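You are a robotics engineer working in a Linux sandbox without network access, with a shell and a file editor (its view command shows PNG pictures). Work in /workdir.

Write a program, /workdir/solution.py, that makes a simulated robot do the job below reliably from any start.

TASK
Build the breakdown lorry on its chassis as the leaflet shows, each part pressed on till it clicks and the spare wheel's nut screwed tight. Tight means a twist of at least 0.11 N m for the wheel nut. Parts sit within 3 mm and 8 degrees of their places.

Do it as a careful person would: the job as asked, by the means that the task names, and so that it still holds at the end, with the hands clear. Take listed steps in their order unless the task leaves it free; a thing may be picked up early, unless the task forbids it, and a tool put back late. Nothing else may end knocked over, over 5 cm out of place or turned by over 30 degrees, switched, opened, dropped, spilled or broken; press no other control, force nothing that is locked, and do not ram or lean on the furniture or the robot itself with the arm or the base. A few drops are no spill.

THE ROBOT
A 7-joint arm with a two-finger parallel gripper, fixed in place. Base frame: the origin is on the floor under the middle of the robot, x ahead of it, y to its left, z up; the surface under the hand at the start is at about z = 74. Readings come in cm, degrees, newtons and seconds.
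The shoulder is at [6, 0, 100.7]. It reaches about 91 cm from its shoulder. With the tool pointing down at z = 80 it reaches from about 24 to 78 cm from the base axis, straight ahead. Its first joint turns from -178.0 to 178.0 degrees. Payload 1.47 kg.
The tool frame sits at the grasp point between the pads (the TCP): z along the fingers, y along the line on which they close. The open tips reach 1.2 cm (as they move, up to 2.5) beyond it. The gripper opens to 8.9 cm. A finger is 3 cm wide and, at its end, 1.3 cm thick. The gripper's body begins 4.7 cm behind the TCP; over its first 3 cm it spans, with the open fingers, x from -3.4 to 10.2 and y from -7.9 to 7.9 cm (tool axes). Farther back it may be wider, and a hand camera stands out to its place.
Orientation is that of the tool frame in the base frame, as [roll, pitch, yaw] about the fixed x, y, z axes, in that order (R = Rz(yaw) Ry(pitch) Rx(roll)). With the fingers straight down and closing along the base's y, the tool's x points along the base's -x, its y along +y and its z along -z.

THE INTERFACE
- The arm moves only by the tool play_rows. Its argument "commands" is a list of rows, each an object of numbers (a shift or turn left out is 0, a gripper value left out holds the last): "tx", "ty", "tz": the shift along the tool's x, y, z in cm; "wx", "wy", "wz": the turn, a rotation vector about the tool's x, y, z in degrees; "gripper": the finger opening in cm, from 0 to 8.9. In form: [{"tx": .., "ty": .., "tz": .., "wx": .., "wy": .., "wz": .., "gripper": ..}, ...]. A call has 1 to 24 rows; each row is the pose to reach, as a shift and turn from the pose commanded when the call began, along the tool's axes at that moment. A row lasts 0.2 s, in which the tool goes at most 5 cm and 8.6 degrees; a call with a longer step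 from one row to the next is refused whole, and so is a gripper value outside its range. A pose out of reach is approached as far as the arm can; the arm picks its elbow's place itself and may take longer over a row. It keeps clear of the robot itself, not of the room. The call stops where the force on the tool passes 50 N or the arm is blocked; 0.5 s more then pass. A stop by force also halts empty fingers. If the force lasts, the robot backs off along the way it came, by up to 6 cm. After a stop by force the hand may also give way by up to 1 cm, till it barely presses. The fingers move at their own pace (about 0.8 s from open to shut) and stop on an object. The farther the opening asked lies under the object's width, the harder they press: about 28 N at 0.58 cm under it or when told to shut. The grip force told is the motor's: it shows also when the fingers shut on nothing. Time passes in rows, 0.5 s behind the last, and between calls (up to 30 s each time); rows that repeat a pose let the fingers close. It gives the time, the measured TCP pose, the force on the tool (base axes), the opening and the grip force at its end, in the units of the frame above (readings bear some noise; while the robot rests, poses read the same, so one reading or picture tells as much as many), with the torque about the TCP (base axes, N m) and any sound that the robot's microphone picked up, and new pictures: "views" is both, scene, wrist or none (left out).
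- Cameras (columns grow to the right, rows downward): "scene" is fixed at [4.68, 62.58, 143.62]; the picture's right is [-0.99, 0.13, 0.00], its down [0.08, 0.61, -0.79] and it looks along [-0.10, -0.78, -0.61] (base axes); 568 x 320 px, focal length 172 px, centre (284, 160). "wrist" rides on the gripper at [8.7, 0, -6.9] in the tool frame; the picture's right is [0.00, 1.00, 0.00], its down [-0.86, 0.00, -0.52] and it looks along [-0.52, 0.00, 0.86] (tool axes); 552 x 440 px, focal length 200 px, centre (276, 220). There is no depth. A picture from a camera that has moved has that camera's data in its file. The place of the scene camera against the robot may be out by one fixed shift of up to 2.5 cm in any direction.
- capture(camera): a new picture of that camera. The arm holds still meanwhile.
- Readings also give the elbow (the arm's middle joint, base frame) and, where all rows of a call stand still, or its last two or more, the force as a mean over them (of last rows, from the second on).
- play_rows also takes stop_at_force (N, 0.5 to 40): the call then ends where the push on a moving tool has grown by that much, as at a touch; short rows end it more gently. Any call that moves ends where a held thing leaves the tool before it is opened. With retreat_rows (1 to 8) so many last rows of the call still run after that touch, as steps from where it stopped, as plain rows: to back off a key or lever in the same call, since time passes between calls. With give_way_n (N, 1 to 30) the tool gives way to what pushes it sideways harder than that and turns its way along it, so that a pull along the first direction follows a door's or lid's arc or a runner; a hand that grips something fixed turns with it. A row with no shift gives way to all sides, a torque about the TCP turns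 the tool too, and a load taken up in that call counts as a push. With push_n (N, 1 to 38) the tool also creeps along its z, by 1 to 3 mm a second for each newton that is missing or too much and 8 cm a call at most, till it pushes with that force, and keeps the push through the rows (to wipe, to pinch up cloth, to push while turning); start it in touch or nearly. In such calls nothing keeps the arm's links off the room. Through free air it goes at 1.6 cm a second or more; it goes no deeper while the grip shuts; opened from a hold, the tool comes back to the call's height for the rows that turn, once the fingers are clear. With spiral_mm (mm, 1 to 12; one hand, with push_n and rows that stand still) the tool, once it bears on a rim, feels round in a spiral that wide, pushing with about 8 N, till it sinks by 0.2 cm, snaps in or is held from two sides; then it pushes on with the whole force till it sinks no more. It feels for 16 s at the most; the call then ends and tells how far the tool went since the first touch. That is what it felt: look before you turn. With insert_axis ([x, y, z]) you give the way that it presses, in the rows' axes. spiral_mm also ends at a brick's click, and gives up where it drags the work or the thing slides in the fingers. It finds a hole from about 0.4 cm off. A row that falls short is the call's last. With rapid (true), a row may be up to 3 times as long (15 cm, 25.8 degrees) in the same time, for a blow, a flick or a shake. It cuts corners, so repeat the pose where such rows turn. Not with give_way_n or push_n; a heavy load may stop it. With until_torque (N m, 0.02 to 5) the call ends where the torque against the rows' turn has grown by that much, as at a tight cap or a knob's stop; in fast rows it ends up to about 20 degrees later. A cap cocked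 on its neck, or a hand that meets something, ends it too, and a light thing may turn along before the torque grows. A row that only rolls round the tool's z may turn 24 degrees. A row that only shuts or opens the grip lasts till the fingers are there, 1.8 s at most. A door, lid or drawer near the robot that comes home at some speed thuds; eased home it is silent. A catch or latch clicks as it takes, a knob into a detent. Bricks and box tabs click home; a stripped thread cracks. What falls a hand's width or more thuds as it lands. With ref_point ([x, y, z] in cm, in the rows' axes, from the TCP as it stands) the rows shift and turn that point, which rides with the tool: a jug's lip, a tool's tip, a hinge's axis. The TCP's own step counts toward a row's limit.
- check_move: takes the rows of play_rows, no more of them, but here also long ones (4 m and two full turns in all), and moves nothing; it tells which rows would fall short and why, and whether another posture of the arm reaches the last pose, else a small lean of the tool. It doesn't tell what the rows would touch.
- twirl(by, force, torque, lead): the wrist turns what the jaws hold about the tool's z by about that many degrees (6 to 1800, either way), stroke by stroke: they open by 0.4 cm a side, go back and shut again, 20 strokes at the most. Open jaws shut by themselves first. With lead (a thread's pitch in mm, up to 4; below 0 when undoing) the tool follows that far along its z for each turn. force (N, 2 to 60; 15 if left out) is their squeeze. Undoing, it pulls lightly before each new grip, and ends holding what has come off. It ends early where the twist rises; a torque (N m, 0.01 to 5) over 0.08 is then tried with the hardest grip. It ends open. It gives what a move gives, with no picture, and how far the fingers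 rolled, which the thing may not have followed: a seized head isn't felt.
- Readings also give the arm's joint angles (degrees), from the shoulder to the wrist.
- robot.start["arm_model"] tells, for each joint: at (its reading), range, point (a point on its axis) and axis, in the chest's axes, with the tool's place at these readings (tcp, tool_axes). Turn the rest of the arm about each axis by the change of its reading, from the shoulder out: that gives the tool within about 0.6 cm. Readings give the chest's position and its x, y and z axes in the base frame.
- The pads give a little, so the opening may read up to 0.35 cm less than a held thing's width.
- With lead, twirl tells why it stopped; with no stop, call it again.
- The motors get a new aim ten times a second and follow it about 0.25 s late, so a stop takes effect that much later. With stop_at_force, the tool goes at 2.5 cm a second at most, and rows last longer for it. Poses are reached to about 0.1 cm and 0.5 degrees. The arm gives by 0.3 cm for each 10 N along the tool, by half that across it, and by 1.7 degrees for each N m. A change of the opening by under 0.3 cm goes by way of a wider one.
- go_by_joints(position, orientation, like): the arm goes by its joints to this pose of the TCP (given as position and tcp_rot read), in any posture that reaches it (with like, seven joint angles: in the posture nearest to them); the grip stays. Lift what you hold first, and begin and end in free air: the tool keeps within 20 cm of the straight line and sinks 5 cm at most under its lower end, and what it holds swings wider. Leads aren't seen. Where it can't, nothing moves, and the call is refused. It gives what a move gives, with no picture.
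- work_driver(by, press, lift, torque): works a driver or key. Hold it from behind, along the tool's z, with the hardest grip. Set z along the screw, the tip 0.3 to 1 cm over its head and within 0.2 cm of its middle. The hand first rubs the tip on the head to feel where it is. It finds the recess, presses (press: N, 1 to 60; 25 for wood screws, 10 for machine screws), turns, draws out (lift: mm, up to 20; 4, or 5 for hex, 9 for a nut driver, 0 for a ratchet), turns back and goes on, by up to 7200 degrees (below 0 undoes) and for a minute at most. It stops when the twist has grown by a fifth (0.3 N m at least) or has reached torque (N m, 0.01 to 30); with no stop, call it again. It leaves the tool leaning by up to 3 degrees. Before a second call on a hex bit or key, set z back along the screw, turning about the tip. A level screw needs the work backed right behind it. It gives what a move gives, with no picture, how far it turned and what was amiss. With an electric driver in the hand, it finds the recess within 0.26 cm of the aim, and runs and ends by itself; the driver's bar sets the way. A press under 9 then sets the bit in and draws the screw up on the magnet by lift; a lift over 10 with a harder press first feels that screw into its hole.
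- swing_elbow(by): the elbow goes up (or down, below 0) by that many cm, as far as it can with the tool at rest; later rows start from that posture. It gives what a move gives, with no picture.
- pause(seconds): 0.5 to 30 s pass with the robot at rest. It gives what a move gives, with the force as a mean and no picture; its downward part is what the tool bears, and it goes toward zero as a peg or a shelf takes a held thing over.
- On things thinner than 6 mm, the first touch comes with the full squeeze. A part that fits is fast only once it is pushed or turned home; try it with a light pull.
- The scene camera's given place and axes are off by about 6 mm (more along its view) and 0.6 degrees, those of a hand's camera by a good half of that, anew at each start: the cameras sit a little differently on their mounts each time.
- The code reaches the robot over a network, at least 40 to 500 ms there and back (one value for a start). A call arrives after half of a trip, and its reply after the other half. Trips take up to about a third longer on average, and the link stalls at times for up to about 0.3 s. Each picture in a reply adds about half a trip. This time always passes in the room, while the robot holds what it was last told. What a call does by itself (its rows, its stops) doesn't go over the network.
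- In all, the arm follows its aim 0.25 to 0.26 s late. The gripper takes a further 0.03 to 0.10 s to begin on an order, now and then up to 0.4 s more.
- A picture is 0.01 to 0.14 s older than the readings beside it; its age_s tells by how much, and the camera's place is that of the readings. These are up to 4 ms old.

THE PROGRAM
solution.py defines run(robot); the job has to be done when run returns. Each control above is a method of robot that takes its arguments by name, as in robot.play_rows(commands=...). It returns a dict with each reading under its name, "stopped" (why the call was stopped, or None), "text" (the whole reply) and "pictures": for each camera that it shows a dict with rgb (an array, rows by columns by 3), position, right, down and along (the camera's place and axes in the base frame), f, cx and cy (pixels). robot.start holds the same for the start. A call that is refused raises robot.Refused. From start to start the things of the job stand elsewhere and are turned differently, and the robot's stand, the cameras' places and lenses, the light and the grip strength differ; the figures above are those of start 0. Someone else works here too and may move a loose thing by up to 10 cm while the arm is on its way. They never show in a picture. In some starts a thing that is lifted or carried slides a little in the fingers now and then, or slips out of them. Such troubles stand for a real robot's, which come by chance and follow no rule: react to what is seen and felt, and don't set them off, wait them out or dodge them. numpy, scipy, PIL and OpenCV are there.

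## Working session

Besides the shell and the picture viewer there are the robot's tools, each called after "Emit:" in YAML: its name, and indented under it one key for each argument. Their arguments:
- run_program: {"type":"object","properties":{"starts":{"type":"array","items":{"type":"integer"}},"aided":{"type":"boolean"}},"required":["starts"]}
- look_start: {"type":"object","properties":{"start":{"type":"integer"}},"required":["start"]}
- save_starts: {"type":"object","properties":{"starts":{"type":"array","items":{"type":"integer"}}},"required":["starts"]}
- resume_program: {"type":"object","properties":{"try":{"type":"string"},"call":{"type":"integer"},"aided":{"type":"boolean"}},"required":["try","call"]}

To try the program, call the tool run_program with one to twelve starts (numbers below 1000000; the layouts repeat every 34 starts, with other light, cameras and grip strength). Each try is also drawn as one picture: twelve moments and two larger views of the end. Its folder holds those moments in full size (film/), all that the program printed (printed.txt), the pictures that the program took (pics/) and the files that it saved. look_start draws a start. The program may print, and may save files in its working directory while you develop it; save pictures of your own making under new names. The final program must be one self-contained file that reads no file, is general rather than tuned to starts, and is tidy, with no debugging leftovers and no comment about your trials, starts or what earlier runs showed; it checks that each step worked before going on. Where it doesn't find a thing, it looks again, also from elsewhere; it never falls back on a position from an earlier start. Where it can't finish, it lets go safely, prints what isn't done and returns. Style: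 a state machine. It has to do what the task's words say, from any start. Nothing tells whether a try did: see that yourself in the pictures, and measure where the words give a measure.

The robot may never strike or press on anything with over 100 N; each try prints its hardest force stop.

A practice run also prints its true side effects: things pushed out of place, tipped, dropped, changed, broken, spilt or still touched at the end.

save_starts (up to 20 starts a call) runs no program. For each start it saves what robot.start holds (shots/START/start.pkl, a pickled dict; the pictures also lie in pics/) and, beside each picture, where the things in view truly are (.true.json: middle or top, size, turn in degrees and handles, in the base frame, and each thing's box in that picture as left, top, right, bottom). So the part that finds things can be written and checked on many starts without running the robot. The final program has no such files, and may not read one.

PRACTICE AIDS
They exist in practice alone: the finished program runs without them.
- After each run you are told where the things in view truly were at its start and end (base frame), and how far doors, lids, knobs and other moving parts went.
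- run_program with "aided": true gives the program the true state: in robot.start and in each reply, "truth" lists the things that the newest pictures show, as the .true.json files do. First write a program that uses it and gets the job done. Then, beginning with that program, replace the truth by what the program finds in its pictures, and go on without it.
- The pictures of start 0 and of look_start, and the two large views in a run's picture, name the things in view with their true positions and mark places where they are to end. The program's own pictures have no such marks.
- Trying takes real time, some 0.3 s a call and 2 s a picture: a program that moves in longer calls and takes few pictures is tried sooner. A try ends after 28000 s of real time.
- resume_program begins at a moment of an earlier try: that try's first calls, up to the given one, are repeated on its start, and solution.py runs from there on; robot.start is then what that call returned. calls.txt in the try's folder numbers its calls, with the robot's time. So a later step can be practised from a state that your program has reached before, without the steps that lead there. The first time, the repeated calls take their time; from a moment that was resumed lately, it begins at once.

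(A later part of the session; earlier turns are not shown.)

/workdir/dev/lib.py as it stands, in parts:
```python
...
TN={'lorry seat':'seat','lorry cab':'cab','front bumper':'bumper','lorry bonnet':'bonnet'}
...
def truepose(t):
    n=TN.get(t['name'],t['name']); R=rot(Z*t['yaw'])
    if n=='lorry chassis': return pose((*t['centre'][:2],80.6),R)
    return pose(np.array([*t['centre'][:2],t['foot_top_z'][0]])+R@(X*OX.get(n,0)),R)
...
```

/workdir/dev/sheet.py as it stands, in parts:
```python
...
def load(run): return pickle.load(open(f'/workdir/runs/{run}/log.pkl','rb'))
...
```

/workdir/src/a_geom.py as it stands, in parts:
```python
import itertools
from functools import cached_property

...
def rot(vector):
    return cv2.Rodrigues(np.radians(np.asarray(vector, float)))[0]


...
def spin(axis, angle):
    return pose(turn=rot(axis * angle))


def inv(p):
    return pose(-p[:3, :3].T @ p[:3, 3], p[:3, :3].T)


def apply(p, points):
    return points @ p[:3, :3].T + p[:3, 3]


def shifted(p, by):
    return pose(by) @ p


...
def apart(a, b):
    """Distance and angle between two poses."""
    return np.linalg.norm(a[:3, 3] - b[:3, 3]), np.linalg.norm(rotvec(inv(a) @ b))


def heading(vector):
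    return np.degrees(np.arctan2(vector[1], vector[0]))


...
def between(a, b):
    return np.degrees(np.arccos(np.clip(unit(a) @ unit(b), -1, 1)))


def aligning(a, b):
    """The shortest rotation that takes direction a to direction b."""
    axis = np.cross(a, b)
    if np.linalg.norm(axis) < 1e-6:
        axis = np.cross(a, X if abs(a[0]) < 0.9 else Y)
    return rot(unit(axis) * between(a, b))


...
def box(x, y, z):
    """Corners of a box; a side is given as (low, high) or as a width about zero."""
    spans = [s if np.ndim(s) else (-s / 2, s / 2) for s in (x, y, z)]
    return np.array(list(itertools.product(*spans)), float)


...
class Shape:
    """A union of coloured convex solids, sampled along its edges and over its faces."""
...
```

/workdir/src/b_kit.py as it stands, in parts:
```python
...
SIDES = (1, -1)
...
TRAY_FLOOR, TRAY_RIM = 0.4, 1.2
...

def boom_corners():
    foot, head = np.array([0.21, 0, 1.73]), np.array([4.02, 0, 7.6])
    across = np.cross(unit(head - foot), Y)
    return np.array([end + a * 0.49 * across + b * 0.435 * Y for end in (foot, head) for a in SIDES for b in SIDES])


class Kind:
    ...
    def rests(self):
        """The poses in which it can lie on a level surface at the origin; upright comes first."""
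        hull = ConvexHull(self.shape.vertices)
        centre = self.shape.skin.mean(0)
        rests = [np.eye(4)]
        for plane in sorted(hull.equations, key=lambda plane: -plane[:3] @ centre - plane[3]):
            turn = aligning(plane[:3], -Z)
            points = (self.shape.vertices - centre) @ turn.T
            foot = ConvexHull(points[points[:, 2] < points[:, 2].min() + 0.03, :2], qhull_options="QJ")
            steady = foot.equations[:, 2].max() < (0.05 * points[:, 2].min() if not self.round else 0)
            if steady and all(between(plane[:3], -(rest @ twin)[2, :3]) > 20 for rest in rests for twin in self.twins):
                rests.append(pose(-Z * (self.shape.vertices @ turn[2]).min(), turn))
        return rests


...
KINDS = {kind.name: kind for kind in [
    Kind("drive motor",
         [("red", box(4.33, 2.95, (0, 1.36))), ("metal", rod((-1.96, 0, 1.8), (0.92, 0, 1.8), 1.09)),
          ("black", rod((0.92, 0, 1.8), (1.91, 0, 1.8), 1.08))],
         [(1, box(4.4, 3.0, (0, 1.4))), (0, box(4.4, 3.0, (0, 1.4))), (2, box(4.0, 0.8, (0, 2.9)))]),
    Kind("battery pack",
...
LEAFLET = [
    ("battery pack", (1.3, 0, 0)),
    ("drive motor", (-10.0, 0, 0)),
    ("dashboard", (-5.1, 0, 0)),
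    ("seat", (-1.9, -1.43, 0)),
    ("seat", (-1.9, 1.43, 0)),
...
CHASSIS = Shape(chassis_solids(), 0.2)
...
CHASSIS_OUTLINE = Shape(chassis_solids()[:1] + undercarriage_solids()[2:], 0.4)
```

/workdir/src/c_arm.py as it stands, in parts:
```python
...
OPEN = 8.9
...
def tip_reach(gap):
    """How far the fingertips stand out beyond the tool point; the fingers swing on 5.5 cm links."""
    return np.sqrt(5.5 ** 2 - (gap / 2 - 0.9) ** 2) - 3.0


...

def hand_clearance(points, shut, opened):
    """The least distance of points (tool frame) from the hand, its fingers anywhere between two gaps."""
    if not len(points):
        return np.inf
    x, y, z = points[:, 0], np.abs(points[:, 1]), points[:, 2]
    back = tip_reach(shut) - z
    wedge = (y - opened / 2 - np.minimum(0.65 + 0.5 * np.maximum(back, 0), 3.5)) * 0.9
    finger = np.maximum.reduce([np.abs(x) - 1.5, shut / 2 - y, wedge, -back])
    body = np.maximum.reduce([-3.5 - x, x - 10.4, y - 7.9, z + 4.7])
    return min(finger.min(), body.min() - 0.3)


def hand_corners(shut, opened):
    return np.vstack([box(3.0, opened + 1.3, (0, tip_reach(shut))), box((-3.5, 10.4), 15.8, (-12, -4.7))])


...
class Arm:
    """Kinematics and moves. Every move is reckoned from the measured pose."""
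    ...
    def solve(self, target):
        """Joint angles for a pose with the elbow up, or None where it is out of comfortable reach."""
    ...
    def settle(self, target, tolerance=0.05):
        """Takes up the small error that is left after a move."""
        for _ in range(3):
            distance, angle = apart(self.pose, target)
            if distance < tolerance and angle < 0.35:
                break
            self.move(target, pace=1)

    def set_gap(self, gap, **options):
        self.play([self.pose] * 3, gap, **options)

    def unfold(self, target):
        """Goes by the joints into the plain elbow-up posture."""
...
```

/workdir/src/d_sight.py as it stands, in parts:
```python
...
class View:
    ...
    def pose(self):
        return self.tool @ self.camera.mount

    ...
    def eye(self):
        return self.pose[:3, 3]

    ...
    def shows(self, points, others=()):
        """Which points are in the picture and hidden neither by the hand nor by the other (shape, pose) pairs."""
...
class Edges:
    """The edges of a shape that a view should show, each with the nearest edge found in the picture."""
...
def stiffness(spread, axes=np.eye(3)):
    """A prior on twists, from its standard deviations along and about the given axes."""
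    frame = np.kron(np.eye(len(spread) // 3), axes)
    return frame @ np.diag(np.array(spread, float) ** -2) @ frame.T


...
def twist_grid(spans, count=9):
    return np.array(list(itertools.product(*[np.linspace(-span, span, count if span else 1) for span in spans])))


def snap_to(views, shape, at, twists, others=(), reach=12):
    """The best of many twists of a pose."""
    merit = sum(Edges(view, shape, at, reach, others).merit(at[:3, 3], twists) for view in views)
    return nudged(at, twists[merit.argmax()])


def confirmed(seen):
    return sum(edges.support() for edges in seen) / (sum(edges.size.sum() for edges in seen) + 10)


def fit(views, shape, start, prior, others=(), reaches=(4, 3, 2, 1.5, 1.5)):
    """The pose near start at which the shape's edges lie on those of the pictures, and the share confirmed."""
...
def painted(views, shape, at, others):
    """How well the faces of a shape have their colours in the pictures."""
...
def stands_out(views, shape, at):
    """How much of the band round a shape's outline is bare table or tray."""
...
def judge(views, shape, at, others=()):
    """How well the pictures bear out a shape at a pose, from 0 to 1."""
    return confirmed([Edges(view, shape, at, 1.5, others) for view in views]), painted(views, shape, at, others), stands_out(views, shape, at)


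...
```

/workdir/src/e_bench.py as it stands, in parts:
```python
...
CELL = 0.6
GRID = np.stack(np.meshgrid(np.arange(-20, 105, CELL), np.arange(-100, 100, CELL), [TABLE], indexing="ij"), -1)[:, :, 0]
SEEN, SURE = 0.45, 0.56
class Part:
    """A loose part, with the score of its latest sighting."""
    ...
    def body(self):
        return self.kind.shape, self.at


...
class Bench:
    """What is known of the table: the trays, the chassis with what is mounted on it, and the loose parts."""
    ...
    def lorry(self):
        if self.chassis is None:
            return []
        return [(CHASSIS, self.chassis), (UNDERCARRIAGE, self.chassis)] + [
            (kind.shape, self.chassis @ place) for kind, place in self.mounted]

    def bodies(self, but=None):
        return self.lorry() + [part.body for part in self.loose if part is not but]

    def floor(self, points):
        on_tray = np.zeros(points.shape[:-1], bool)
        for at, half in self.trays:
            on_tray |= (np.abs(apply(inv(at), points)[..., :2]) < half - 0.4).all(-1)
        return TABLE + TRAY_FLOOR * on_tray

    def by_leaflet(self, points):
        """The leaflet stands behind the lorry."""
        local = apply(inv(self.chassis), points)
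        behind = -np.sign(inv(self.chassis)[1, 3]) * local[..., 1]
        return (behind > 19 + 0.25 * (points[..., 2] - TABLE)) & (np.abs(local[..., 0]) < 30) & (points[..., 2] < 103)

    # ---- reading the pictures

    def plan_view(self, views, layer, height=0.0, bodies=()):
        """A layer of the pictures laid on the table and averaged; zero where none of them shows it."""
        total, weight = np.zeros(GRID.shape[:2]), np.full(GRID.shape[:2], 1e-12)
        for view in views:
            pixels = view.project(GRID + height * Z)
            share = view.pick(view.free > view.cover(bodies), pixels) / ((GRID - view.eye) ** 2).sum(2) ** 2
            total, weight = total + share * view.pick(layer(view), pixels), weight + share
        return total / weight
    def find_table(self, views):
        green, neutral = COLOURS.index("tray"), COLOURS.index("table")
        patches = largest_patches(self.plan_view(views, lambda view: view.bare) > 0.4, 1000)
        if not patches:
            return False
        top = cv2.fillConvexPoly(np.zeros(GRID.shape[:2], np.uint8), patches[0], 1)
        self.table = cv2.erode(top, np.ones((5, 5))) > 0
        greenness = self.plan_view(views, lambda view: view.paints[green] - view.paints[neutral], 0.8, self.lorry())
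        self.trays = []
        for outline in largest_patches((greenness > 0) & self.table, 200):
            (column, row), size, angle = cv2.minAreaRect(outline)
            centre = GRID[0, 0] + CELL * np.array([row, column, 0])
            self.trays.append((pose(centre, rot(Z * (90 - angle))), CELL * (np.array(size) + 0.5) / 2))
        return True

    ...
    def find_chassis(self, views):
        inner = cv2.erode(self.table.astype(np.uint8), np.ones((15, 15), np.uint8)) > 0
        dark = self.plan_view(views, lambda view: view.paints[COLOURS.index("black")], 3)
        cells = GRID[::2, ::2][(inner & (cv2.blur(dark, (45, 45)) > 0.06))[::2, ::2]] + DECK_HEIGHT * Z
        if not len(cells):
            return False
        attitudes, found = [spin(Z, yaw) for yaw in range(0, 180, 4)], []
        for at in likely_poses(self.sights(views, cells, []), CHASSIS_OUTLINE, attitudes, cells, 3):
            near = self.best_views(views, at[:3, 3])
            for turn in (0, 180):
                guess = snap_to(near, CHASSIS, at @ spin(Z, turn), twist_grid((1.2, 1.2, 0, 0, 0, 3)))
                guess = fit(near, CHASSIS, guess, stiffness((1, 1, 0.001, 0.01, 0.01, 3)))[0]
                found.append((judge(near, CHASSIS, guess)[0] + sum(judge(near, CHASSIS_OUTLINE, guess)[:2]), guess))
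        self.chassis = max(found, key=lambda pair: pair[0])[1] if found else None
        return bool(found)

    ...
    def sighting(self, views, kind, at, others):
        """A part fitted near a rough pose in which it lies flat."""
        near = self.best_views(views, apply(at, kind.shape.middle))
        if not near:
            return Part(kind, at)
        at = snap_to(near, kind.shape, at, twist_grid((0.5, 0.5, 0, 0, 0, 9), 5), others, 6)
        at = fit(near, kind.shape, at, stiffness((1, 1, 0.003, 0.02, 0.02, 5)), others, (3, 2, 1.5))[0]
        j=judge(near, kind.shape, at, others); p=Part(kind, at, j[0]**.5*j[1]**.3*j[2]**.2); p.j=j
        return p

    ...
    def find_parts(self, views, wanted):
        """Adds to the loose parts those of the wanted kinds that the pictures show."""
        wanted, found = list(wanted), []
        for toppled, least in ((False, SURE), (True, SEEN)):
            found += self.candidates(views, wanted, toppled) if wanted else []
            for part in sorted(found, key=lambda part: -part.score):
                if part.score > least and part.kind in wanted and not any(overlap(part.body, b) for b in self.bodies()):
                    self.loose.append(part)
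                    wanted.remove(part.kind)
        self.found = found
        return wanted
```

```bash
cd /workdir; python - <<'E'
s=open('src/d_sight.py').read()
s=s.replace('''    return confirmed([Edges(view, shape, at, 1.5, others) for view in views]), painted(views, shape, at, others), stands_out(views, shape, at)
''','''    edges = confirmed([Edges(view, shape, at, 1.5, others) for view in views])
    return edges ** 0.6 * painted(views, shape, at, others) ** 0.4
''')
open('src/d_sight.py','w').write(s)
s=open('src/e_bench.py').read()
s=s.replace('judge(near, CHASSIS, guess)[0] + sum(judge(near, CHASSIS_OUTLINE, guess)[:2])','judge(near, CHASSIS, guess) + judge(near, CHASSIS_OUTLINE, guess)')
s=s.replace('''        j=judge(near, kind.shape, at, others); p=Part(kind, at, j[0]**.5*j[1]**.3*j[2]**.2); p.j=j
        return p''','''        return Part(kind, at, judge(near, kind.shape, at, others) ** 0.8 * stands_out(near, kind.shape, at) ** 0.2)''')
s=s.replace('''        return self.lorry() + [part.body for part in self.loose if part is not but]
''','''        return self.lorry() + self.trays + [part.body for part in self.loose if part is not but]

    def points_near(self, point, reach, but=None):
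        """Points on everything that stands within reach of a point, seen from above."""
        clouds = [apply(at, shape.cloud) for shape, at in self.bodies(but)
                  if np.hypot(*(apply(at, shape.middle) - point)[:2]) < reach + shape.radius]
        points = np.vstack(clouds + [np.zeros((0, 3))])
        return points[np.hypot(*(points - point)[:, :2].T) < reach]
''')
s=s.replace('''        for at, half in self.trays:
            on_tray |= (np.abs(apply(inv(at), points)[..., :2]) < half - 0.4).all(-1)''','''        for rim, at in self.trays:
            on_tray |= (np.abs(apply(inv(at), points)[..., :2]) < rim.high[:2] - 0.4).all(-1)''')
s=s.replace('''            self.trays.append((pose(centre, rot(Z * (90 - angle))), CELL * (np.array(size) + 0.5) / 2))''','''            self.trays.append((tray_rim(*CELL * (np.array(size) + 0.5) / 2), pose(centre, rot(Z * (90 - angle)))))''')
s=s.replace('''        self.found = found
        return wanted
''','''        self.found = found

    def missing(self):
        """The kinds that the leaflet still asks for and that are not among the loose parts."""
        kinds = [KINDS[name] for name, _ in LEAFLET[len(self.mounted):]]
        for part in self.loose:
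            kinds.remove(part.kind)
        return kinds

    def review(self, views):
        """Checks the loose parts that the pictures should show, and looks for those that are missing."""
        for part in list(self.loose):
            others = self.bodies(but=part)
            points = apply(part.at, part.kind.shape.skin[::5])
            near = [view for view in views if np.linalg.norm(view.eye - part.middle) < 40
                    and view.shows(points, others).mean() > 0.7]
            if near:
                sighting = self.sighting(near, part.kind, part.at, others)
                if sighting.score < max(SEEN, part.score - 0.2):
                    self.loose.remove(part)
                elif np.linalg.norm(sighting.middle - part.middle) > 0.3:
                    part.at = sighting.at
        self.find_parts(views, self.missing())

    def study(self, views, part):
        """Settles which way round a part lies, and how, from close pictures. Returns how clear the choice was."""
        kind, others = part.kind, self.bodies(but=part)
        rivals = []
        for attitude in kind.look_alikes(part.at):
            at = shifted(attitude, (part.middle - apply(attitude, kind.shape.middle)) * (1, 1, 0))
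            rivals.append(self.sighting(views, kind, at, others))
        rivals.sort(key=lambda rival: -rival.score)
        best = rivals[0]
        part.at, part.score = best.at, best.score
        self.rivals = rivals
        free, share = fit(views, kind.shape, best.at, stiffness((1, 1, 1, 8, 8, 5)), others, (5, 4, 3, 3, 2, 1.5, 1.5))
        tipped = between(free[2, :3], best.at[2, :3]) > 6 or abs(free[2, 3] - best.at[2, 3]) > 0.3
        if tipped and judge(views, kind.shape, free, others) > judge(views, kind.shape, best.at, others) + 0.04:
            part.at = free
        unlike = [rival.score for rival in rivals if not kind.same(rival.at, best.at)]
        return best.score - max(unlike, default=0)

    def track_chassis(self, views, others):
        """Follows the small shifts of the chassis, which stands loose on the table."""
        others = others + self.bodies()[2:]
        at = snap_to(views, CHASSIS, self.chassis, twist_grid((0.3, 0.3, 0, 0, 0, 0.8), 5), others, 8)
        at, share = fit(views, CHASSIS, at, stiffness((0.3, 0.3, 0.001, 0.001, 0.001, 0.5)), others, (3, 2, 1.5, 1.5))
        if share > 0.35:
            self.chassis = at
        return share > 0.35
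''')
open('src/e_bench.py','w').write(s)
s=open('src/b_kit.py').read()
s=s.replace('''def boom_corners():''','''def tray_rim(x, y):
    height = (0, TRAY_RIM)
    return Shape([("tray", box((s * (x - 0.6), s * x), 2 * y, height)) for s in SIDES]
                 + [("tray", box(2 * x, (s * (y - 0.6), s * y), height)) for s in SIDES], 0.3)


def boom_corners():''')
s=s.replace('''        return rests
''','''        return [rest for rest in rests if not self.round or rest[2, 2] > -0.9]

    def same(self, a, b):
        if self.round:
            return min(between(a[:3, 2], s * b[:3, 2]) for s in SIDES) < 25
        return min(apart(a @ twin, b)[1] for twin in self.twins) < 25

    def look_alikes(self, at):
        """Resting poses in which the part would fill much the same room as in the given one."""
        def extent(turn):
            return np.ptp(self.shape.vertices @ turn[:3, :3].T, axis=0)

        longest = np.argmax((self.shape.high - self.shape.low) * (np.abs(at[2, :3]) < 0.7))
        frame, floor = spin(Z, heading(at[:, longest])), apply(at, self.shape.vertices)[:, 2].min()
        alike = [at]
        for rest in self.rests:
            level = np.argmin(np.abs(rest[2, :3]))
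            for quarter in range(4):
                turned = spin(Z, 90 * quarter - heading(rest[:, level])) @ rest
                rival = shifted(frame @ turned, floor * Z)
                if np.abs(extent(turned) - extent(inv(frame) @ at)).max() < 1 and not any(self.same(rival, a) for a in alike):
                    alike.append(rival)
        return alike
''')
open('src/b_kit.py','w').write(s)
E
cat > src/f_plan.py <<'E'


# ------------------------------------------------------------ choosing grasps

class Grasp:
    """A way to hold a part: the tool's pose in the part's frame and the width between the pads."""

    def __init__(self, tool, width, quality):
        self.tool, self.width, self.quality = tool, width, quality


def grasps_about(kind, axis, corners, angle):
    """Grasps that close along one axis of a part, the fingers turned by an angle about it."""
    y = np.eye(3)[axis]
    z = rot(y * angle) @ (-Z if axis < 2 else X)
    x = np.cross(y, z)
    low, high = corners.min(0), corners.max(0)
    width, centre = high[axis] - low[axis], (low + high) / 2
    face = np.array(list(itertools.product(*[[centre[k]] if k == axis else np.arange(low[k] + 0.05, high[k], 0.1)
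                                             for k in range(3)]))) - centre
    across, down = face @ x, face @ z
    own = (kind.shape.cloud - centre) @ np.c_[x, y, z]
    wide = own[np.abs(own[:, 1]) > width / 2 + 0.1]
    weight = (kind.shape.skin.mean(0) - centre) @ x
    for depth, side in itertools.product((0.7, 0.9, 1.1, 1.3, 1.6, 1.9, 2.3, 2.8), np.arange(-2, 2.1, 0.4)):
        tip = down.min() + depth
        touched = (np.abs(across - side) < 1.5) & (down < tip)
        if touched.sum() < 55 or tip > down.max() + 0.2:
            continue
        offset = np.array([side, 0, tip - tip_reach(width)])
        lever = abs(across[touched].mean() - weight)
        quality = min(touched.sum() / 100, 4) ** 0.5 - 0.3 * lever - 0.1 * abs(side) - 0.5 * (width > 7.5)
        for sign in SIDES:
            flip = np.array([sign, sign, 1])
            if body_clearance((own - offset) * flip) > 0.3 and hand_clearance((wide - offset) * flip, width, width + 1) > 0.2:
                yield Grasp(pose(centre + np.c_[x, y, z] @ offset, np.c_[x, y, z] * flip), width, quality)


@cache
def grasps_of(kind, steepest=180):
    """All grasps of a part whose fingers lean no more than so much from its downward axis, the best first."""
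    grasps = [grasp for axis, corners in kind.grips for angle in range(-170, 181, 10)
              if (abs(angle) if axis < 2 else 90) <= steepest for grasp in grasps_about(kind, axis, corners, angle)]
    return sorted(grasps, key=lambda grasp: -grasp.quality)


def lean(tool):
    return np.degrees(np.arccos(np.clip(-tool[2, 2], -1, 1)))


class Station:
    """A part in one pose among its surroundings; tells how well the hand fits there with a grasp."""

    def __init__(self, arm, bench, at, but=None):
        self.arm, self.bench, self.at = arm, bench, at
        self.points = bench.points_near(at[:3, 3], 20, but)
        self.postures = {}

    def clearance(self, tool, width, opened):
        corners = apply(tool, hand_corners(width, opened))
        if self.bench.by_leaflet(corners).any():
            return -1
        heights = corners[:, 2] - np.maximum(self.bench.floor(corners), self.bench.floor(tool[:3, 3]))
        return min(heights.min(), hand_clearance(apply(inv(tool), self.points), width, opened))

    def strain(self, tool):
        """How awkward the arm's posture is, from 0 to 1; None where the tool or its way there is out of reach."""
        key = (*tool[:3, :2].round(1).ravel(), *(tool[:3, 3] // 1.5))
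        if key not in self.postures:
            joints = [self.arm.solve(p) for p in (tool, shifted(tool, 7 * Z))]
            self.postures[key] = None if any(j is None for j in joints) else (joints[0][6] / 170) ** 4
        return self.postures[key]

    def merit(self, tool, width):
        """At most zero; None where the grasp cannot be used."""
        if abs(tool[2, 1]) > 0.35 or lean(tool) > 62:
            return None
        room = self.clearance(tool, width, width + 0.6)
        strain = self.strain(tool) if room > 0.14 else None
        return None if strain is None else -2 * max(0.45 - room, 0) - 0.2 * max(1 - room, 0) - 0.6 * strain

    def opening(self, tool, width, most):
        """The widest gap, up to so much more than the width, that leaves the fingers some room."""
        room = min(self.clearance(tool, width, width + 0.6), 0.4)
        extra = next((e for e in (1.8, 1.4, 1.0, 0.8) if e <= most and self.clearance(tool, width, width + e) > room - 0.02), 0.6)
        return min(width + extra, OPEN)


class Plan:
    """Take a part with a grasp and bring it to a goal: its place on the lorry, or a free spot on the table."""

    def __init__(self, grasp, goal, final):
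        self.grasp, self.goal, self.final = grasp, goal, final


def plan_mounting(arm, bench, part, place, but):
    """The best grasp that serves both where the part lies and at its place on the lorry, or None."""
    pick, goal = Station(arm, bench, part.at, but), Station(arm, bench, bench.chassis @ place, but)
    best, top = None, -np.inf
    steepest = 0 if part.kind.round else 20
    for grasp in sorted(grasps_of(part.kind, steepest), key=lambda grasp: 0.04 * lean(grasp.tool) - grasp.quality):
        promise = grasp.quality - 0.04 * lean(grasp.tool)
        if promise < top + 0.02:
            break
        picks = [(pick.merit(part.at @ twin @ grasp.tool, grasp.width), k) for k, twin in enumerate(part.kind.twins)]
        picks = [pair for pair in picks if pair[0] is not None]
        if not picks or promise + max(picks)[0] < top:
            continue
        for twin in part.kind.twins:
            merit = goal.merit(goal.at @ twin @ grasp.tool, grasp.width)
            if merit is not None and promise + max(picks)[0] + merit > top:
                top, first = promise + max(picks)[0] + merit, part.kind.twins[max(picks)[1]]
                best = Plan(Grasp(first @ grasp.tool, grasp.width, top), place @ twin @ inv(first), True)
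    return best
E
python - <<'E'
s=open('/workdir/src/c_arm.py').read()
s=s.replace('''def hand_clearance(points''','''def body_clearance(points):
    """The least distance of points (tool frame) from the gripper's body and the camera."""
    x, y, z = points.T
    return np.maximum.reduce([-3.5 - x, x - 10.4, np.abs(y) - 7.9, z + 4.7]).min()


def hand_clearance(points''')
s=s.replace('''    body = np.maximum.reduce([-3.5 - x, x - 10.4, y - 7.9, z + 4.7])
    return min(finger.min(), body.min() - 0.3)''','''    return min(finger.min(), body_clearance(points) - 0.3)''')
open('/workdir/src/c_arm.py','w').write(s)
s=open('/workdir/src/a_geom.py').read()
s=s.replace("import cached_property","import cache, cached_property")
open('/workdir/src/a_geom.py','w').write(s)
E
cat > dev/t_plan.py <<'E'
from lib import *
import json
class R: pass
def layout(s):
    st=pickle.load(open(f'/workdir/shots/{s}/start.pkl','rb')); T={}
    for f in glob.glob(f'/workdir/shots/{s}/pics/*.true.json'):
        d=json.load(open(f)); d=d if isinstance(d,list) else d.get('things',d)
        for t in d: T[(t['name'],tuple(t['centre']))]=t
    T=list(T.values()); r=R(); r.start=st; arm=Arm(r); B=Bench()
    stacks=sorted([t['centre'] for t in T if t['name']=='exhaust stack'],key=lambda c:-c[1])
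    yaw=-45 if s==9 else -90; R_=rot(Z*yaw); c=np.array([*stacks[0][:2],80.6])-R_@(22.5,-14,0)
    ch=[t for t in T if t['name']=='lorry chassis']
    if ch and np.linalg.norm(c[:2]-ch[0]['centre'][:2])>.3: print('chassis guess off',c,ch[0]['centre'])
    B.chassis=truepose(ch[0]) if ch else pose(c,R_)
    B.trays=[(tray_rim(13,12.5),B.chassis@pose((x,-5,-6.6))) for x in(-31,31)]
    for t in T:
        n=TN.get(t['name'],t['name'])
        if n in KINDS:
            at=truepose(t)
            if t['tilt']:
                k=KINDS[n]; rest=k.rests[1 if n=='light bar' else 2]; at=spin(Z,t['yaw']+(180 if n=='dashboard' else 0)-heading(rest[:,1])+90)@rest; at=shifted(at,np.r_[t['centre'][:2]-apply(at,k.shape.middle)[:2],74])
            B.loose.append(Part(KINDS[n],at))
    B.table=(np.abs(apply(inv(B.chassis),GRID)[...,:2]-(0,5))<(56,35)).all(2)
    return arm,B
if __name__=='__main__':
  for s in map(int,sys.argv[1:]):
    arm,B=layout(s); out=[]; t0=time.time()
    for n,pl in LEAFLET:
        c=[p for p in B.loose if p.kind.name==n]
        if not c: B.mounted.append((KINDS[n],pose(pl))); continue
        part=c[0]; P=plan_mounting(arm,B,part,pose(pl),part)
        if P is None: out.append(f'NONE {n} r={np.hypot(*(part.at[:2,3]-(6,0))):.0f}')
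        else:
            g=P.grasp; tl=B.chassis@P.goal@g.tool; loc=P.goal@g.tool; tip=apply(loc,Z*tip_reach(g.width))-pl
            if len(sys.argv)==2: print(n.ljust(14),'w %.1f q %.2f lean %.0f toolx %4.0f'%(g.width,g.quality,lean(tl),heading(loc[:,0])),'tip',tip,'room %.2f %.2f'%(Station(arm,B,part.at,part).clearance(part.at@g.tool,g.width,g.width+.6),Station(arm,B,B.chassis@P.goal,part).clearance(tl,g.width,g.width+.6)))
            elif g.quality<.6 or lean(tl)>1: out.append(f'{n} q={g.quality:.1f} lean {lean(tl):.0f}')
        B.loose.remove(part); B.mounted.append((part.kind,pose(pl)))
    print(s,'%.0fs'%(time.time()-t0),'; '.join(out))
E
OPENBLAS_NUM_THREADS=1 python dev/t_plan.py 14
```

```text
battery pack   w 2.6 q 1.86 lean 0 toolx   90 tip [ 0.   -0.    1.25] room 0.77 0.68
drive motor    w 4.4 q 1.42 lean 0 toolx   90 tip [ 0.   -0.    0.45] room 0.45 0.45
dashboard      w 1.4 q 1.47 lean 0 toolx   90 tip [0.   1.1  1.25] room 1.25 0.50
seat           w 2.4 q 1.68 lean 0 toolx    0 tip [-0.05  0.    1.15] room 1.15 0.44
cab            w 6.0 q 1.79 lean 0 toolx   90 tip [ 0.   -0.    5.45] room 1.62 1.48
bumper         w 1.6 q -0.82 lean 20 toolx   90 tip [0.   0.56 1.18] room 0.66 0.14
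bonnet         w 5.8 q 1.97 lean 0 toolx  180 tip [0.   0.   1.85] room 1.05 1.28
spare wheel    w 5.8 q 1.12 lean 0 toolx   30 tip [0.   0.   0.65] room 0.65 0.61
wheel nut      w 2.6 q 0.83 lean 0 toolx   90 tip [ 0.   -0.4   0.55] room 0.55 0.64
light bar      w 1.6 q 0.88 lean 0 toolx   90 tip [ 0.   -0.    0.35] room 0.35 0.40
exhaust stack  w 1.4 q 1.16 lean 0 toolx  180 tip [0.8  0.   3.25] room 1.48 0.64
exhaust stack  w 1.4 q 1.16 lean 0 toolx  180 tip [0.8  0.   3.25] room 2.45 0.63
crane post     w 2.4 q 2.00 lean 0 toolx   90 tip [ 0.   -0.    2.05] room 2.05 1.13
crane jib      w 2.6 q 0.05 lean 10 toolx    0 tip [0.4  0.   0.81] room 0.19 0.52
14 14s NONE seat r=36
```

```bash
cd /workdir; cat > dev/t_dbg.py <<'E'
from t_plan import *
arm,B=layout(14)
for n,pl in LEAFLET[:4]:
    B.loose.remove([p for p in B.loose if p.kind.name==n][0]); B.mounted.append((KINDS[n],pose(pl)))
part=[p for p in B.loose if p.kind.name=='seat'][0]; S=Station(arm,B,B.chassis@pose(LEAFLET[4][1]),part); P=Station(arm,B,part.at,part)
print(len(grasps_of(part.kind,20)), {round(g.width,2) for g in grasps_of(part.kind,20)})
for g in [g for g in grasps_of(part.kind,0) if g.width<2][:60:3]:
    print(apply(g.tool,Z*tip_reach(g.width)),round(S.clearance(S.at@g.tool,g.width,g.width+.6),2),S.strain(S.at@g.tool),P.merit(P.at@g.tool,g.width))
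E
OPENBLAS_NUM_THREADS=1 python dev/t_dbg.py
```

```text
1424 {np.float64(1.0), np.float64(2.4)}
[ 0.6  -0.    2.05] -0.36 5.807060111689185e-07 None
[ 0.6  -0.    1.65] -0.54 None -2.3465894797064735e-07
[0.6  0.4  2.05] -0.36 5.63392924327675e-07 None
[0.6  0.4  1.65] -0.54 None -2.3465894797064735e-07
[ 0.6  -0.4   1.65] -0.54 5.807060111689185e-07 None
[0.6  0.4  2.35] -0.22 None -2.3465894797064735e-07
[0.6  0.8  1.65] -0.54 5.63392924327675e-07 None
[ 0.6  -0.8   1.65] -0.54 None -2.1480464389329797e-07
[0.6  0.8  2.05] -0.36 5.63392924327675e-07 None
[ 0.6  -0.8   2.05] -0.36 None -2.1480464389329797e-07
[ 0.6  -0.4   2.65] 0.04 5.987152704026588e-07 None
[ 0.6  -0.    2.85] 0.25 None -2.3465894797064735e-07
[ 0.6  -1.2   1.65] -0.54 5.807060111689185e-07 None
[0.6  0.8  2.35] -0.22 None -2.3465894797064735e-07
[0.6  0.4  2.85] 0.25 5.634237581426444e-07 None
[ 0.6  -0.4   2.85] 0.04 None -2.3465894797064735e-07
[0.6  1.2  2.05] -0.33 5.63392924327675e-07 None
[ 0.6  -1.2   2.05] -0.36 None -2.1480464389329797e-07
[ 0.6  -0.8   2.65] 0.02 5.987152704026588e-07 None
[0.6  0.4  3.05] 0.45 None -2.4534874950438686e-07
```

```bash
cd /workdir; python - <<'E'
s=open('src/f_plan.py').read()
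s=s.replace('''    for depth, side in itertools.product((0.7, 0.9, 1.1, 1.3, 1.6, 1.9, 2.3, 2.8), np.arange(-2, 2.1, 0.4)):''','''    sides = [0] if kind.round and angle == 0 and axis < 2 else np.arange(-2, 2.1, 0.4)
    for depth, side in itertools.product((0.7, 0.9, 1.1, 1.3, 1.6, 1.9, 2.3, 2.8), sides):''')
s=s.replace('''    def __init__(self, arm, bench, at, but=None):
        self.arm, self.bench, self.at = arm, bench, at
''','''    def __init__(self, arm, bench, at, but=None, least=0.6):
        self.arm, self.bench, self.at, self.least = arm, bench, at, least
''')
s=s.replace('''        room = self.clearance(tool, width, width + 0.6)
        strain''','''        room = self.clearance(tool, width, width + self.least)
        strain''')
s=s.replace('''        room = min(self.clearance(tool, width, width + 0.6), 0.4)
        extra = next((e for e in (1.8, 1.4, 1.0, 0.8) if e <= most and self.clearance(tool, width, width + e) > room - 0.02), 0.6)
        return min(width + extra, OPEN)''','''        room = min(self.clearance(tool, width, width + self.least), 0.4) - 0.02
        roomy = [e for e in (0.6, 0.8, 1.0, 1.4, 1.8) if e <= most and self.clearance(tool, width, width + e) > room]
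        return min(width + max(roomy + [0.5]), OPEN)''')
s=s.replace("Station(arm, bench, bench.chassis @ place, but)\n","Station(arm, bench, bench.chassis @ place, but, least=0)\n")
s+='''

class Stance:
    """An attitude in which a part can be let go so that it settles into a rest, and the grasps that allow it."""

    def __init__(self, kind, rest, settled, axis, tilt):
        self.rest, self.settled, self.tilt = rest, settled, tilt
        self.at = self.tipped(kind, axis, tilt)
        self.usable = bare_table_grasps(kind, self.at) & (np.abs(grasp_table(kind)[0][:, axis, 1]) > 0.9)
        heights = [apply(self.tipped(kind, axis, tilt * more), kind.shape.skin.mean(0))[2] for more in (1.4, 1.5)]
        self.usable &= heights[1] >= heights[0]

    def tipped(self, kind, axis, tilt):
        at = spin(self.settled[:3, axis], tilt) @ self.settled
        return shifted(at, -Z * apply(at, kind.shape.vertices)[:, 2].min())


@cache
def grasp_table(kind):
    """Of all a part's grasps: the tool's axes, the hand's corners and the quality."""
    grasps = grasps_of(kind)
    corners = [apply(grasp.tool, hand_corners(grasp.width, grasp.width + 0.6)) for grasp in grasps]
    return np.array([g.tool[:3, :3] for g in grasps]), np.array(corners), np.array([g.quality for g in grasps])


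def bare_table_grasps(kind, at):
    axes, corners, _ = grasp_table(kind)
    up = at[2, :3]
    room = (corners @ up).min(1) - (kind.shape.vertices @ up).min()
    return (room > 0.22) & (axes[:, :, 2] @ up < -np.cos(np.radians(62))) & (np.abs(axes[:, :, 1] @ up) < 0.35)


@cache
def stances_of(kind):
    """All stances of a part, and for each rest the number of moves that it takes to stand the part upright."""
    stances = [Stance(kind, index, rest @ twin, axis, tilt)
               for index, rest in enumerate(kind.rests) for twin in kind.twins[:None if index else 1]
               for axis in range(3) if abs((rest @ twin)[2, axis]) < 0.2 for tilt in (0, -10, 10, -20, 20)]
    stances = [stance for stance in stances if stance.usable.any()]
    moves = [0] + [9] * (len(kind.rests) - 1)
    for _ in range(3):
        for start, end in itertools.product(stances, stances):
            if not start.tilt and moves[end.rest] + 1 < moves[start.rest] and (start.usable & end.usable).any():
                moves[start.rest] = moves[end.rest] + 1
    return stances, moves


def set_down_choices(kind, at):
    """(twin, grasp, stance, moves left): those that leave the fewest moves, and of them the safest, come first."""
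    stances, moves = stances_of(kind)
    axes, _, quality = grasp_table(kind)
    choices = []
    for twin, stance in itertools.product(kind.twins, stances):
        index = np.flatnonzero(bare_table_grasps(kind, at @ twin) & stance.usable)
        upright = -axes[index, :, 2] @ ((at @ twin)[2, :3] + stance.at[2, :3])
        merit = quality[index] + 0.8 * upright - 0.015 * abs(stance.tilt) - 10 * moves[stance.rest]
        choices += [(m, twin, grasps_of(kind)[i], stance, moves[stance.rest]) for m, i in zip(merit, index)]
    return sorted(choices, key=lambda choice: -choice[0])


def plan_set_down(arm, bench, part, place):
    """A move to a free spot, from where the part is nearer to being mounted at its place; or None."""
    kind, pick = part.kind, Station(arm, bench, part.at, part)
    choices = []
    for merit, twin, grasp, stance, left in set_down_choices(kind, part.at):
        if len(choices) > 30 or choices and merit < max(choice[0] for choice in choices):
            break
        fit_here = pick.merit(part.at @ twin @ grasp.tool, grasp.width)
        if fit_here is not None:
            choices.append((merit + fit_here, twin, grasp, stance, left))
    for _, twin, grasp, stance, left in sorted(choices, key=lambda choice: -choice[0])[:3]:
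        landings = []
        for spot, yaw in itertools.product(bench.free_spots(part), range(0, 360, 30)):
            frame = pose(spot, rot(Z * yaw)) @ pose(apply(stance.settled, kind.shape.middle) * (-1, -1, 0))
            merit = Station(arm, bench, frame @ stance.at, part).merit(frame @ stance.at @ grasp.tool, grasp.width)
            if merit is not None:
                landings.append((merit - 0.002 * np.linalg.norm(spot - part.middle), frame))
        for _, frame in sorted(landings, key=lambda landing: -landing[0])[:12]:
            if place is None or can_go_on(arm, bench, Part(kind, frame @ stance.settled), part, place, left):
                return Plan(Grasp(twin @ grasp.tool, grasp.width, 0), frame @ stance.at @ inv(twin), False)
    return None


def can_go_on(arm, bench, moved, part, place, left):
    if not left:
        return plan_mounting(arm, bench, moved, place, part) is not None
    pick = Station(arm, bench, moved.at, part)
    return any(pick.merit(moved.at @ twin @ grasp.tool, grasp.width) is not None
               for _, twin, grasp, _, after in set_down_choices(moved.kind, moved.at)[:200] if after < left)
'''
open('src/f_plan.py','w').write(s)
s=open('src/e_bench.py').read()
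s=s.replace('''    # ---- reading the pictures
''','''    def free_spots(self, part):
        """A few places within easy reach where a part can be put down well clear of everything else."""
        free = (self.table & ~self.by_leaflet(GRID)).astype(np.uint8)
        taken = np.rint((self.points_near(part.middle, 200, part) - GRID[0, 0])[:, :2] / CELL).astype(int)
        free[tuple(np.clip(taken, 0, np.array(free.shape) - 1).T)] = 0
        room = cv2.distanceTransform(free, cv2.DIST_L2, 5) * CELL
        merit = np.minimum(room, 11) - 0.4 * np.maximum(np.abs(np.linalg.norm(GRID[..., :2], axis=2) - 60) - 6, 0)
        merit -= 0.02 * np.linalg.norm(GRID - part.middle, axis=2) + 99 * (room < part.kind.shape.radius + 1.5)
        spots = []
        while len(spots) < 3 and merit.max() > -20:
            spot = GRID.reshape(-1, 3)[merit.argmax()]
            spots.append(np.r_[spot[:2], self.floor(spot)])
            merit[np.linalg.norm(GRID - spot, axis=2) < 12] = -99
        return spots

    # ---- reading the pictures
''')
open('src/e_bench.py','w').write(s)
s=open('dev/t_plan.py').read()
s=s.replace('''        if P is None: out.append(f'NONE {n} r={np.hypot(*(part.at[:2,3]-(6,0))):.0f}')
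''','''        for _ in range(3):
            if P is not None: break
            t1=time.time(); Q=plan_set_down(arm,B,part,pose(pl))
            out.append(f'[{n} r={np.hypot(*(part.at[:2,3]-(6,0))):.0f} '+('STUCK]' if Q is None else f'lean {lean(part.at@Q.grasp.tool):.0f}->{lean(Q.goal@Q.grasp.tool):.0f} tilt {between(Q.goal[:3,2],Z):.0f} {time.time()-t1:.0f}s]'))
            if Q is None: break
            part.at=Q.goal
            if between(Q.goal[:3,2],Z)<25: part.at=pose((*Q.goal[:2,3],B.floor(Q.goal[:3,3])),aligning(Q.goal[:3,2],Z)@Q.goal[:3,:3])
            P=plan_mounting(arm,B,part,pose(pl),part)
        if P is None: pass
''').replace("g.quality<.6 or lean(tl)>1","g.quality<0 or lean(tl)>1")
open('dev/t_plan.py','w').write(s)
E
export OPENBLAS_NUM_THREADS=1; python dev/t_plan.py 14;  (python dev/t_plan.py $(seq 0 16) > /tmp/a.txt &  python dev/t_plan.py $(seq 17 33) > /tmp/b.txt; wait); cat /tmp/a.txt /tmp/b.txt
```

```text
battery pack   w 2.6 q 1.86 lean 0 toolx   90 tip [ 0.   -0.    1.25] room 0.77 0.68
drive motor    w 4.4 q 1.42 lean 0 toolx   90 tip [ 0.   -0.    0.45] room 0.45 0.45
dashboard      w 1.4 q 1.50 lean 0 toolx   90 tip [0.   1.1  1.25] room 1.25 0.50
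seat           w 2.4 q 1.68 lean 0 toolx    0 tip [-0.05  0.    1.15] room 1.15 0.44
seat           w 1.0 q -0.23 lean 20 toolx   90 tip [0.6  0.52 3.01] room 2.50 0.48
cab            w 6.0 q 1.79 lean 0 toolx   90 tip [ 0.   -0.    5.45] room 1.62 1.48
bumper         w 1.6 q 0.65 lean 0 toolx   90 tip [ 0.   -0.    0.85] room 0.85 -0.11
bonnet         w 5.8 q 1.97 lean 0 toolx  180 tip [0.   0.   1.85] room 1.05 1.28
spare wheel    w 5.8 q 1.13 lean 0 toolx   30 tip [0.   0.   0.65] room 0.65 0.61
wheel nut      w 2.6 q 0.87 lean 0 toolx   90 tip [0.   0.   0.55] room 0.55 0.64
light bar      w 1.6 q 0.88 lean 0 toolx   90 tip [ 0.   -0.    0.35] room 0.35 0.40
exhaust stack  w 1.4 q 1.16 lean 0 toolx  180 tip [0.8  0.   3.25] room 1.48 0.64
exhaust stack  w 1.4 q 1.16 lean 0 toolx  180 tip [0.8  0.   3.25] room 2.45 0.63
crane post     w 2.4 q 2.00 lean 0 toolx   90 tip [ 0.   -0.    2.05] room 2.05 1.13
crane jib      w 2.6 q 0.05 lean 10 toolx    0 tip [0.4  0.   0.81] room 0.19 0.52
14 30s [seat r=36 lean 0->0 tilt 0 8s]; [wheel nut r=72 lean 10->10 tilt 0 4s]
0 15s dashboard q=0.8 lean 10; [crane post r=81 lean 30->30 tilt 0 5s]
1 5s crane jib q=-0.4 lean 10
2 11s [bonnet r=80 lean 30->30 tilt 0 5s]; crane jib q=0.6 lean 10
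3 6s crane jib q=-0.2 lean 20
4 4s bonnet q=1.5 lean 10
5 4s 
6 4s 
7 5s crane post q=1.5 lean 10
8 4s bumper q=0.1 lean 10
9 14s drive motor q=0.7 lean 10; [bonnet r=78 lean 20->20 tilt 0 1s]; [wheel nut r=77 lean 20->20 tilt 0 4s]; [light bar r=85 STUCK]; crane jib q=0.7 lean 10
10 6s [crane jib r=76 lean 60->60 tilt 0 2s]
11 6s 
12 6s bonnet q=1.5 lean 10; [light bar r=42 lean 10->60 tilt 20 1s]; [crane jib r=73 lean 40->40 tilt 0 1s]
13 6s bonnet q=0.6 lean 20; crane post q=1.0 lean 20
14 26s [seat r=36 lean 0->0 tilt 0 8s]; seat q=-0.2 lean 20; [wheel nut r=72 lean 10->10 tilt 0 2s]; crane jib q=0.0 lean 10
15 5s 
16 8s cab q=1.6 lean 10; [bonnet r=86 lean 50->50 tilt 0 3s]; bonnet q=1.5 lean 10
17 7s crane jib q=-0.2 lean 20
18 11s [spare wheel r=74 lean 10->10 tilt 0 5s]; light bar q=-0.5 lean 20
19 12s dashboard q=-0.7 lean 20; [seat r=82 lean 40->40 tilt 0 3s]; bonnet q=0.6 lean 20; [wheel nut r=43 lean 10->10 tilt 0 3s]
20 9s [wheel nut r=61 lean 10->10 tilt 0 3s]; [crane jib r=79 lean 40->40 tilt 0 2s]
21 6s 
22 5s 
23 21s [seat r=46 lean 0->0 tilt 0 3s]; bumper q=-0.5 lean 10; [bonnet r=77 lean 20->20 tilt 0 5s]
24 6s seat q=1.1 lean 10; light bar q=-0.1 lean 0; [crane jib r=75 lean 40->40 tilt 0 1s]
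25 8s seat q=0.6 lean 10; [wheel nut r=76 lean 20->20 tilt 0 3s]
26 4s 
27 6s bonnet q=1.5 lean 10
28 14s seat q=0.9 lean 10; bumper q=-0.5 lean 10; light bar q=-0.5 lean 20; [crane post r=85 lean 40->40 tilt 0 6s]
chassis guess off [66.7  2.5 80.6] [67.0, 3.0, 78.9]
29 9s drive motor q=0.7 lean 10; seat q=0.1 lean 10; crane jib q=-0.1 lean 10
30 10s [wheel nut r=81 lean 30->30 tilt 0 4s]; crane jib q=0.7 lean 10
31 4s 
32 7s bonnet q=0.6 lean 20; [wheel nut r=76 lean 10->10 tilt 0 2s]
33 8s [bumper r=41 STUCK]; light bar q=-0.9 lean 10
```

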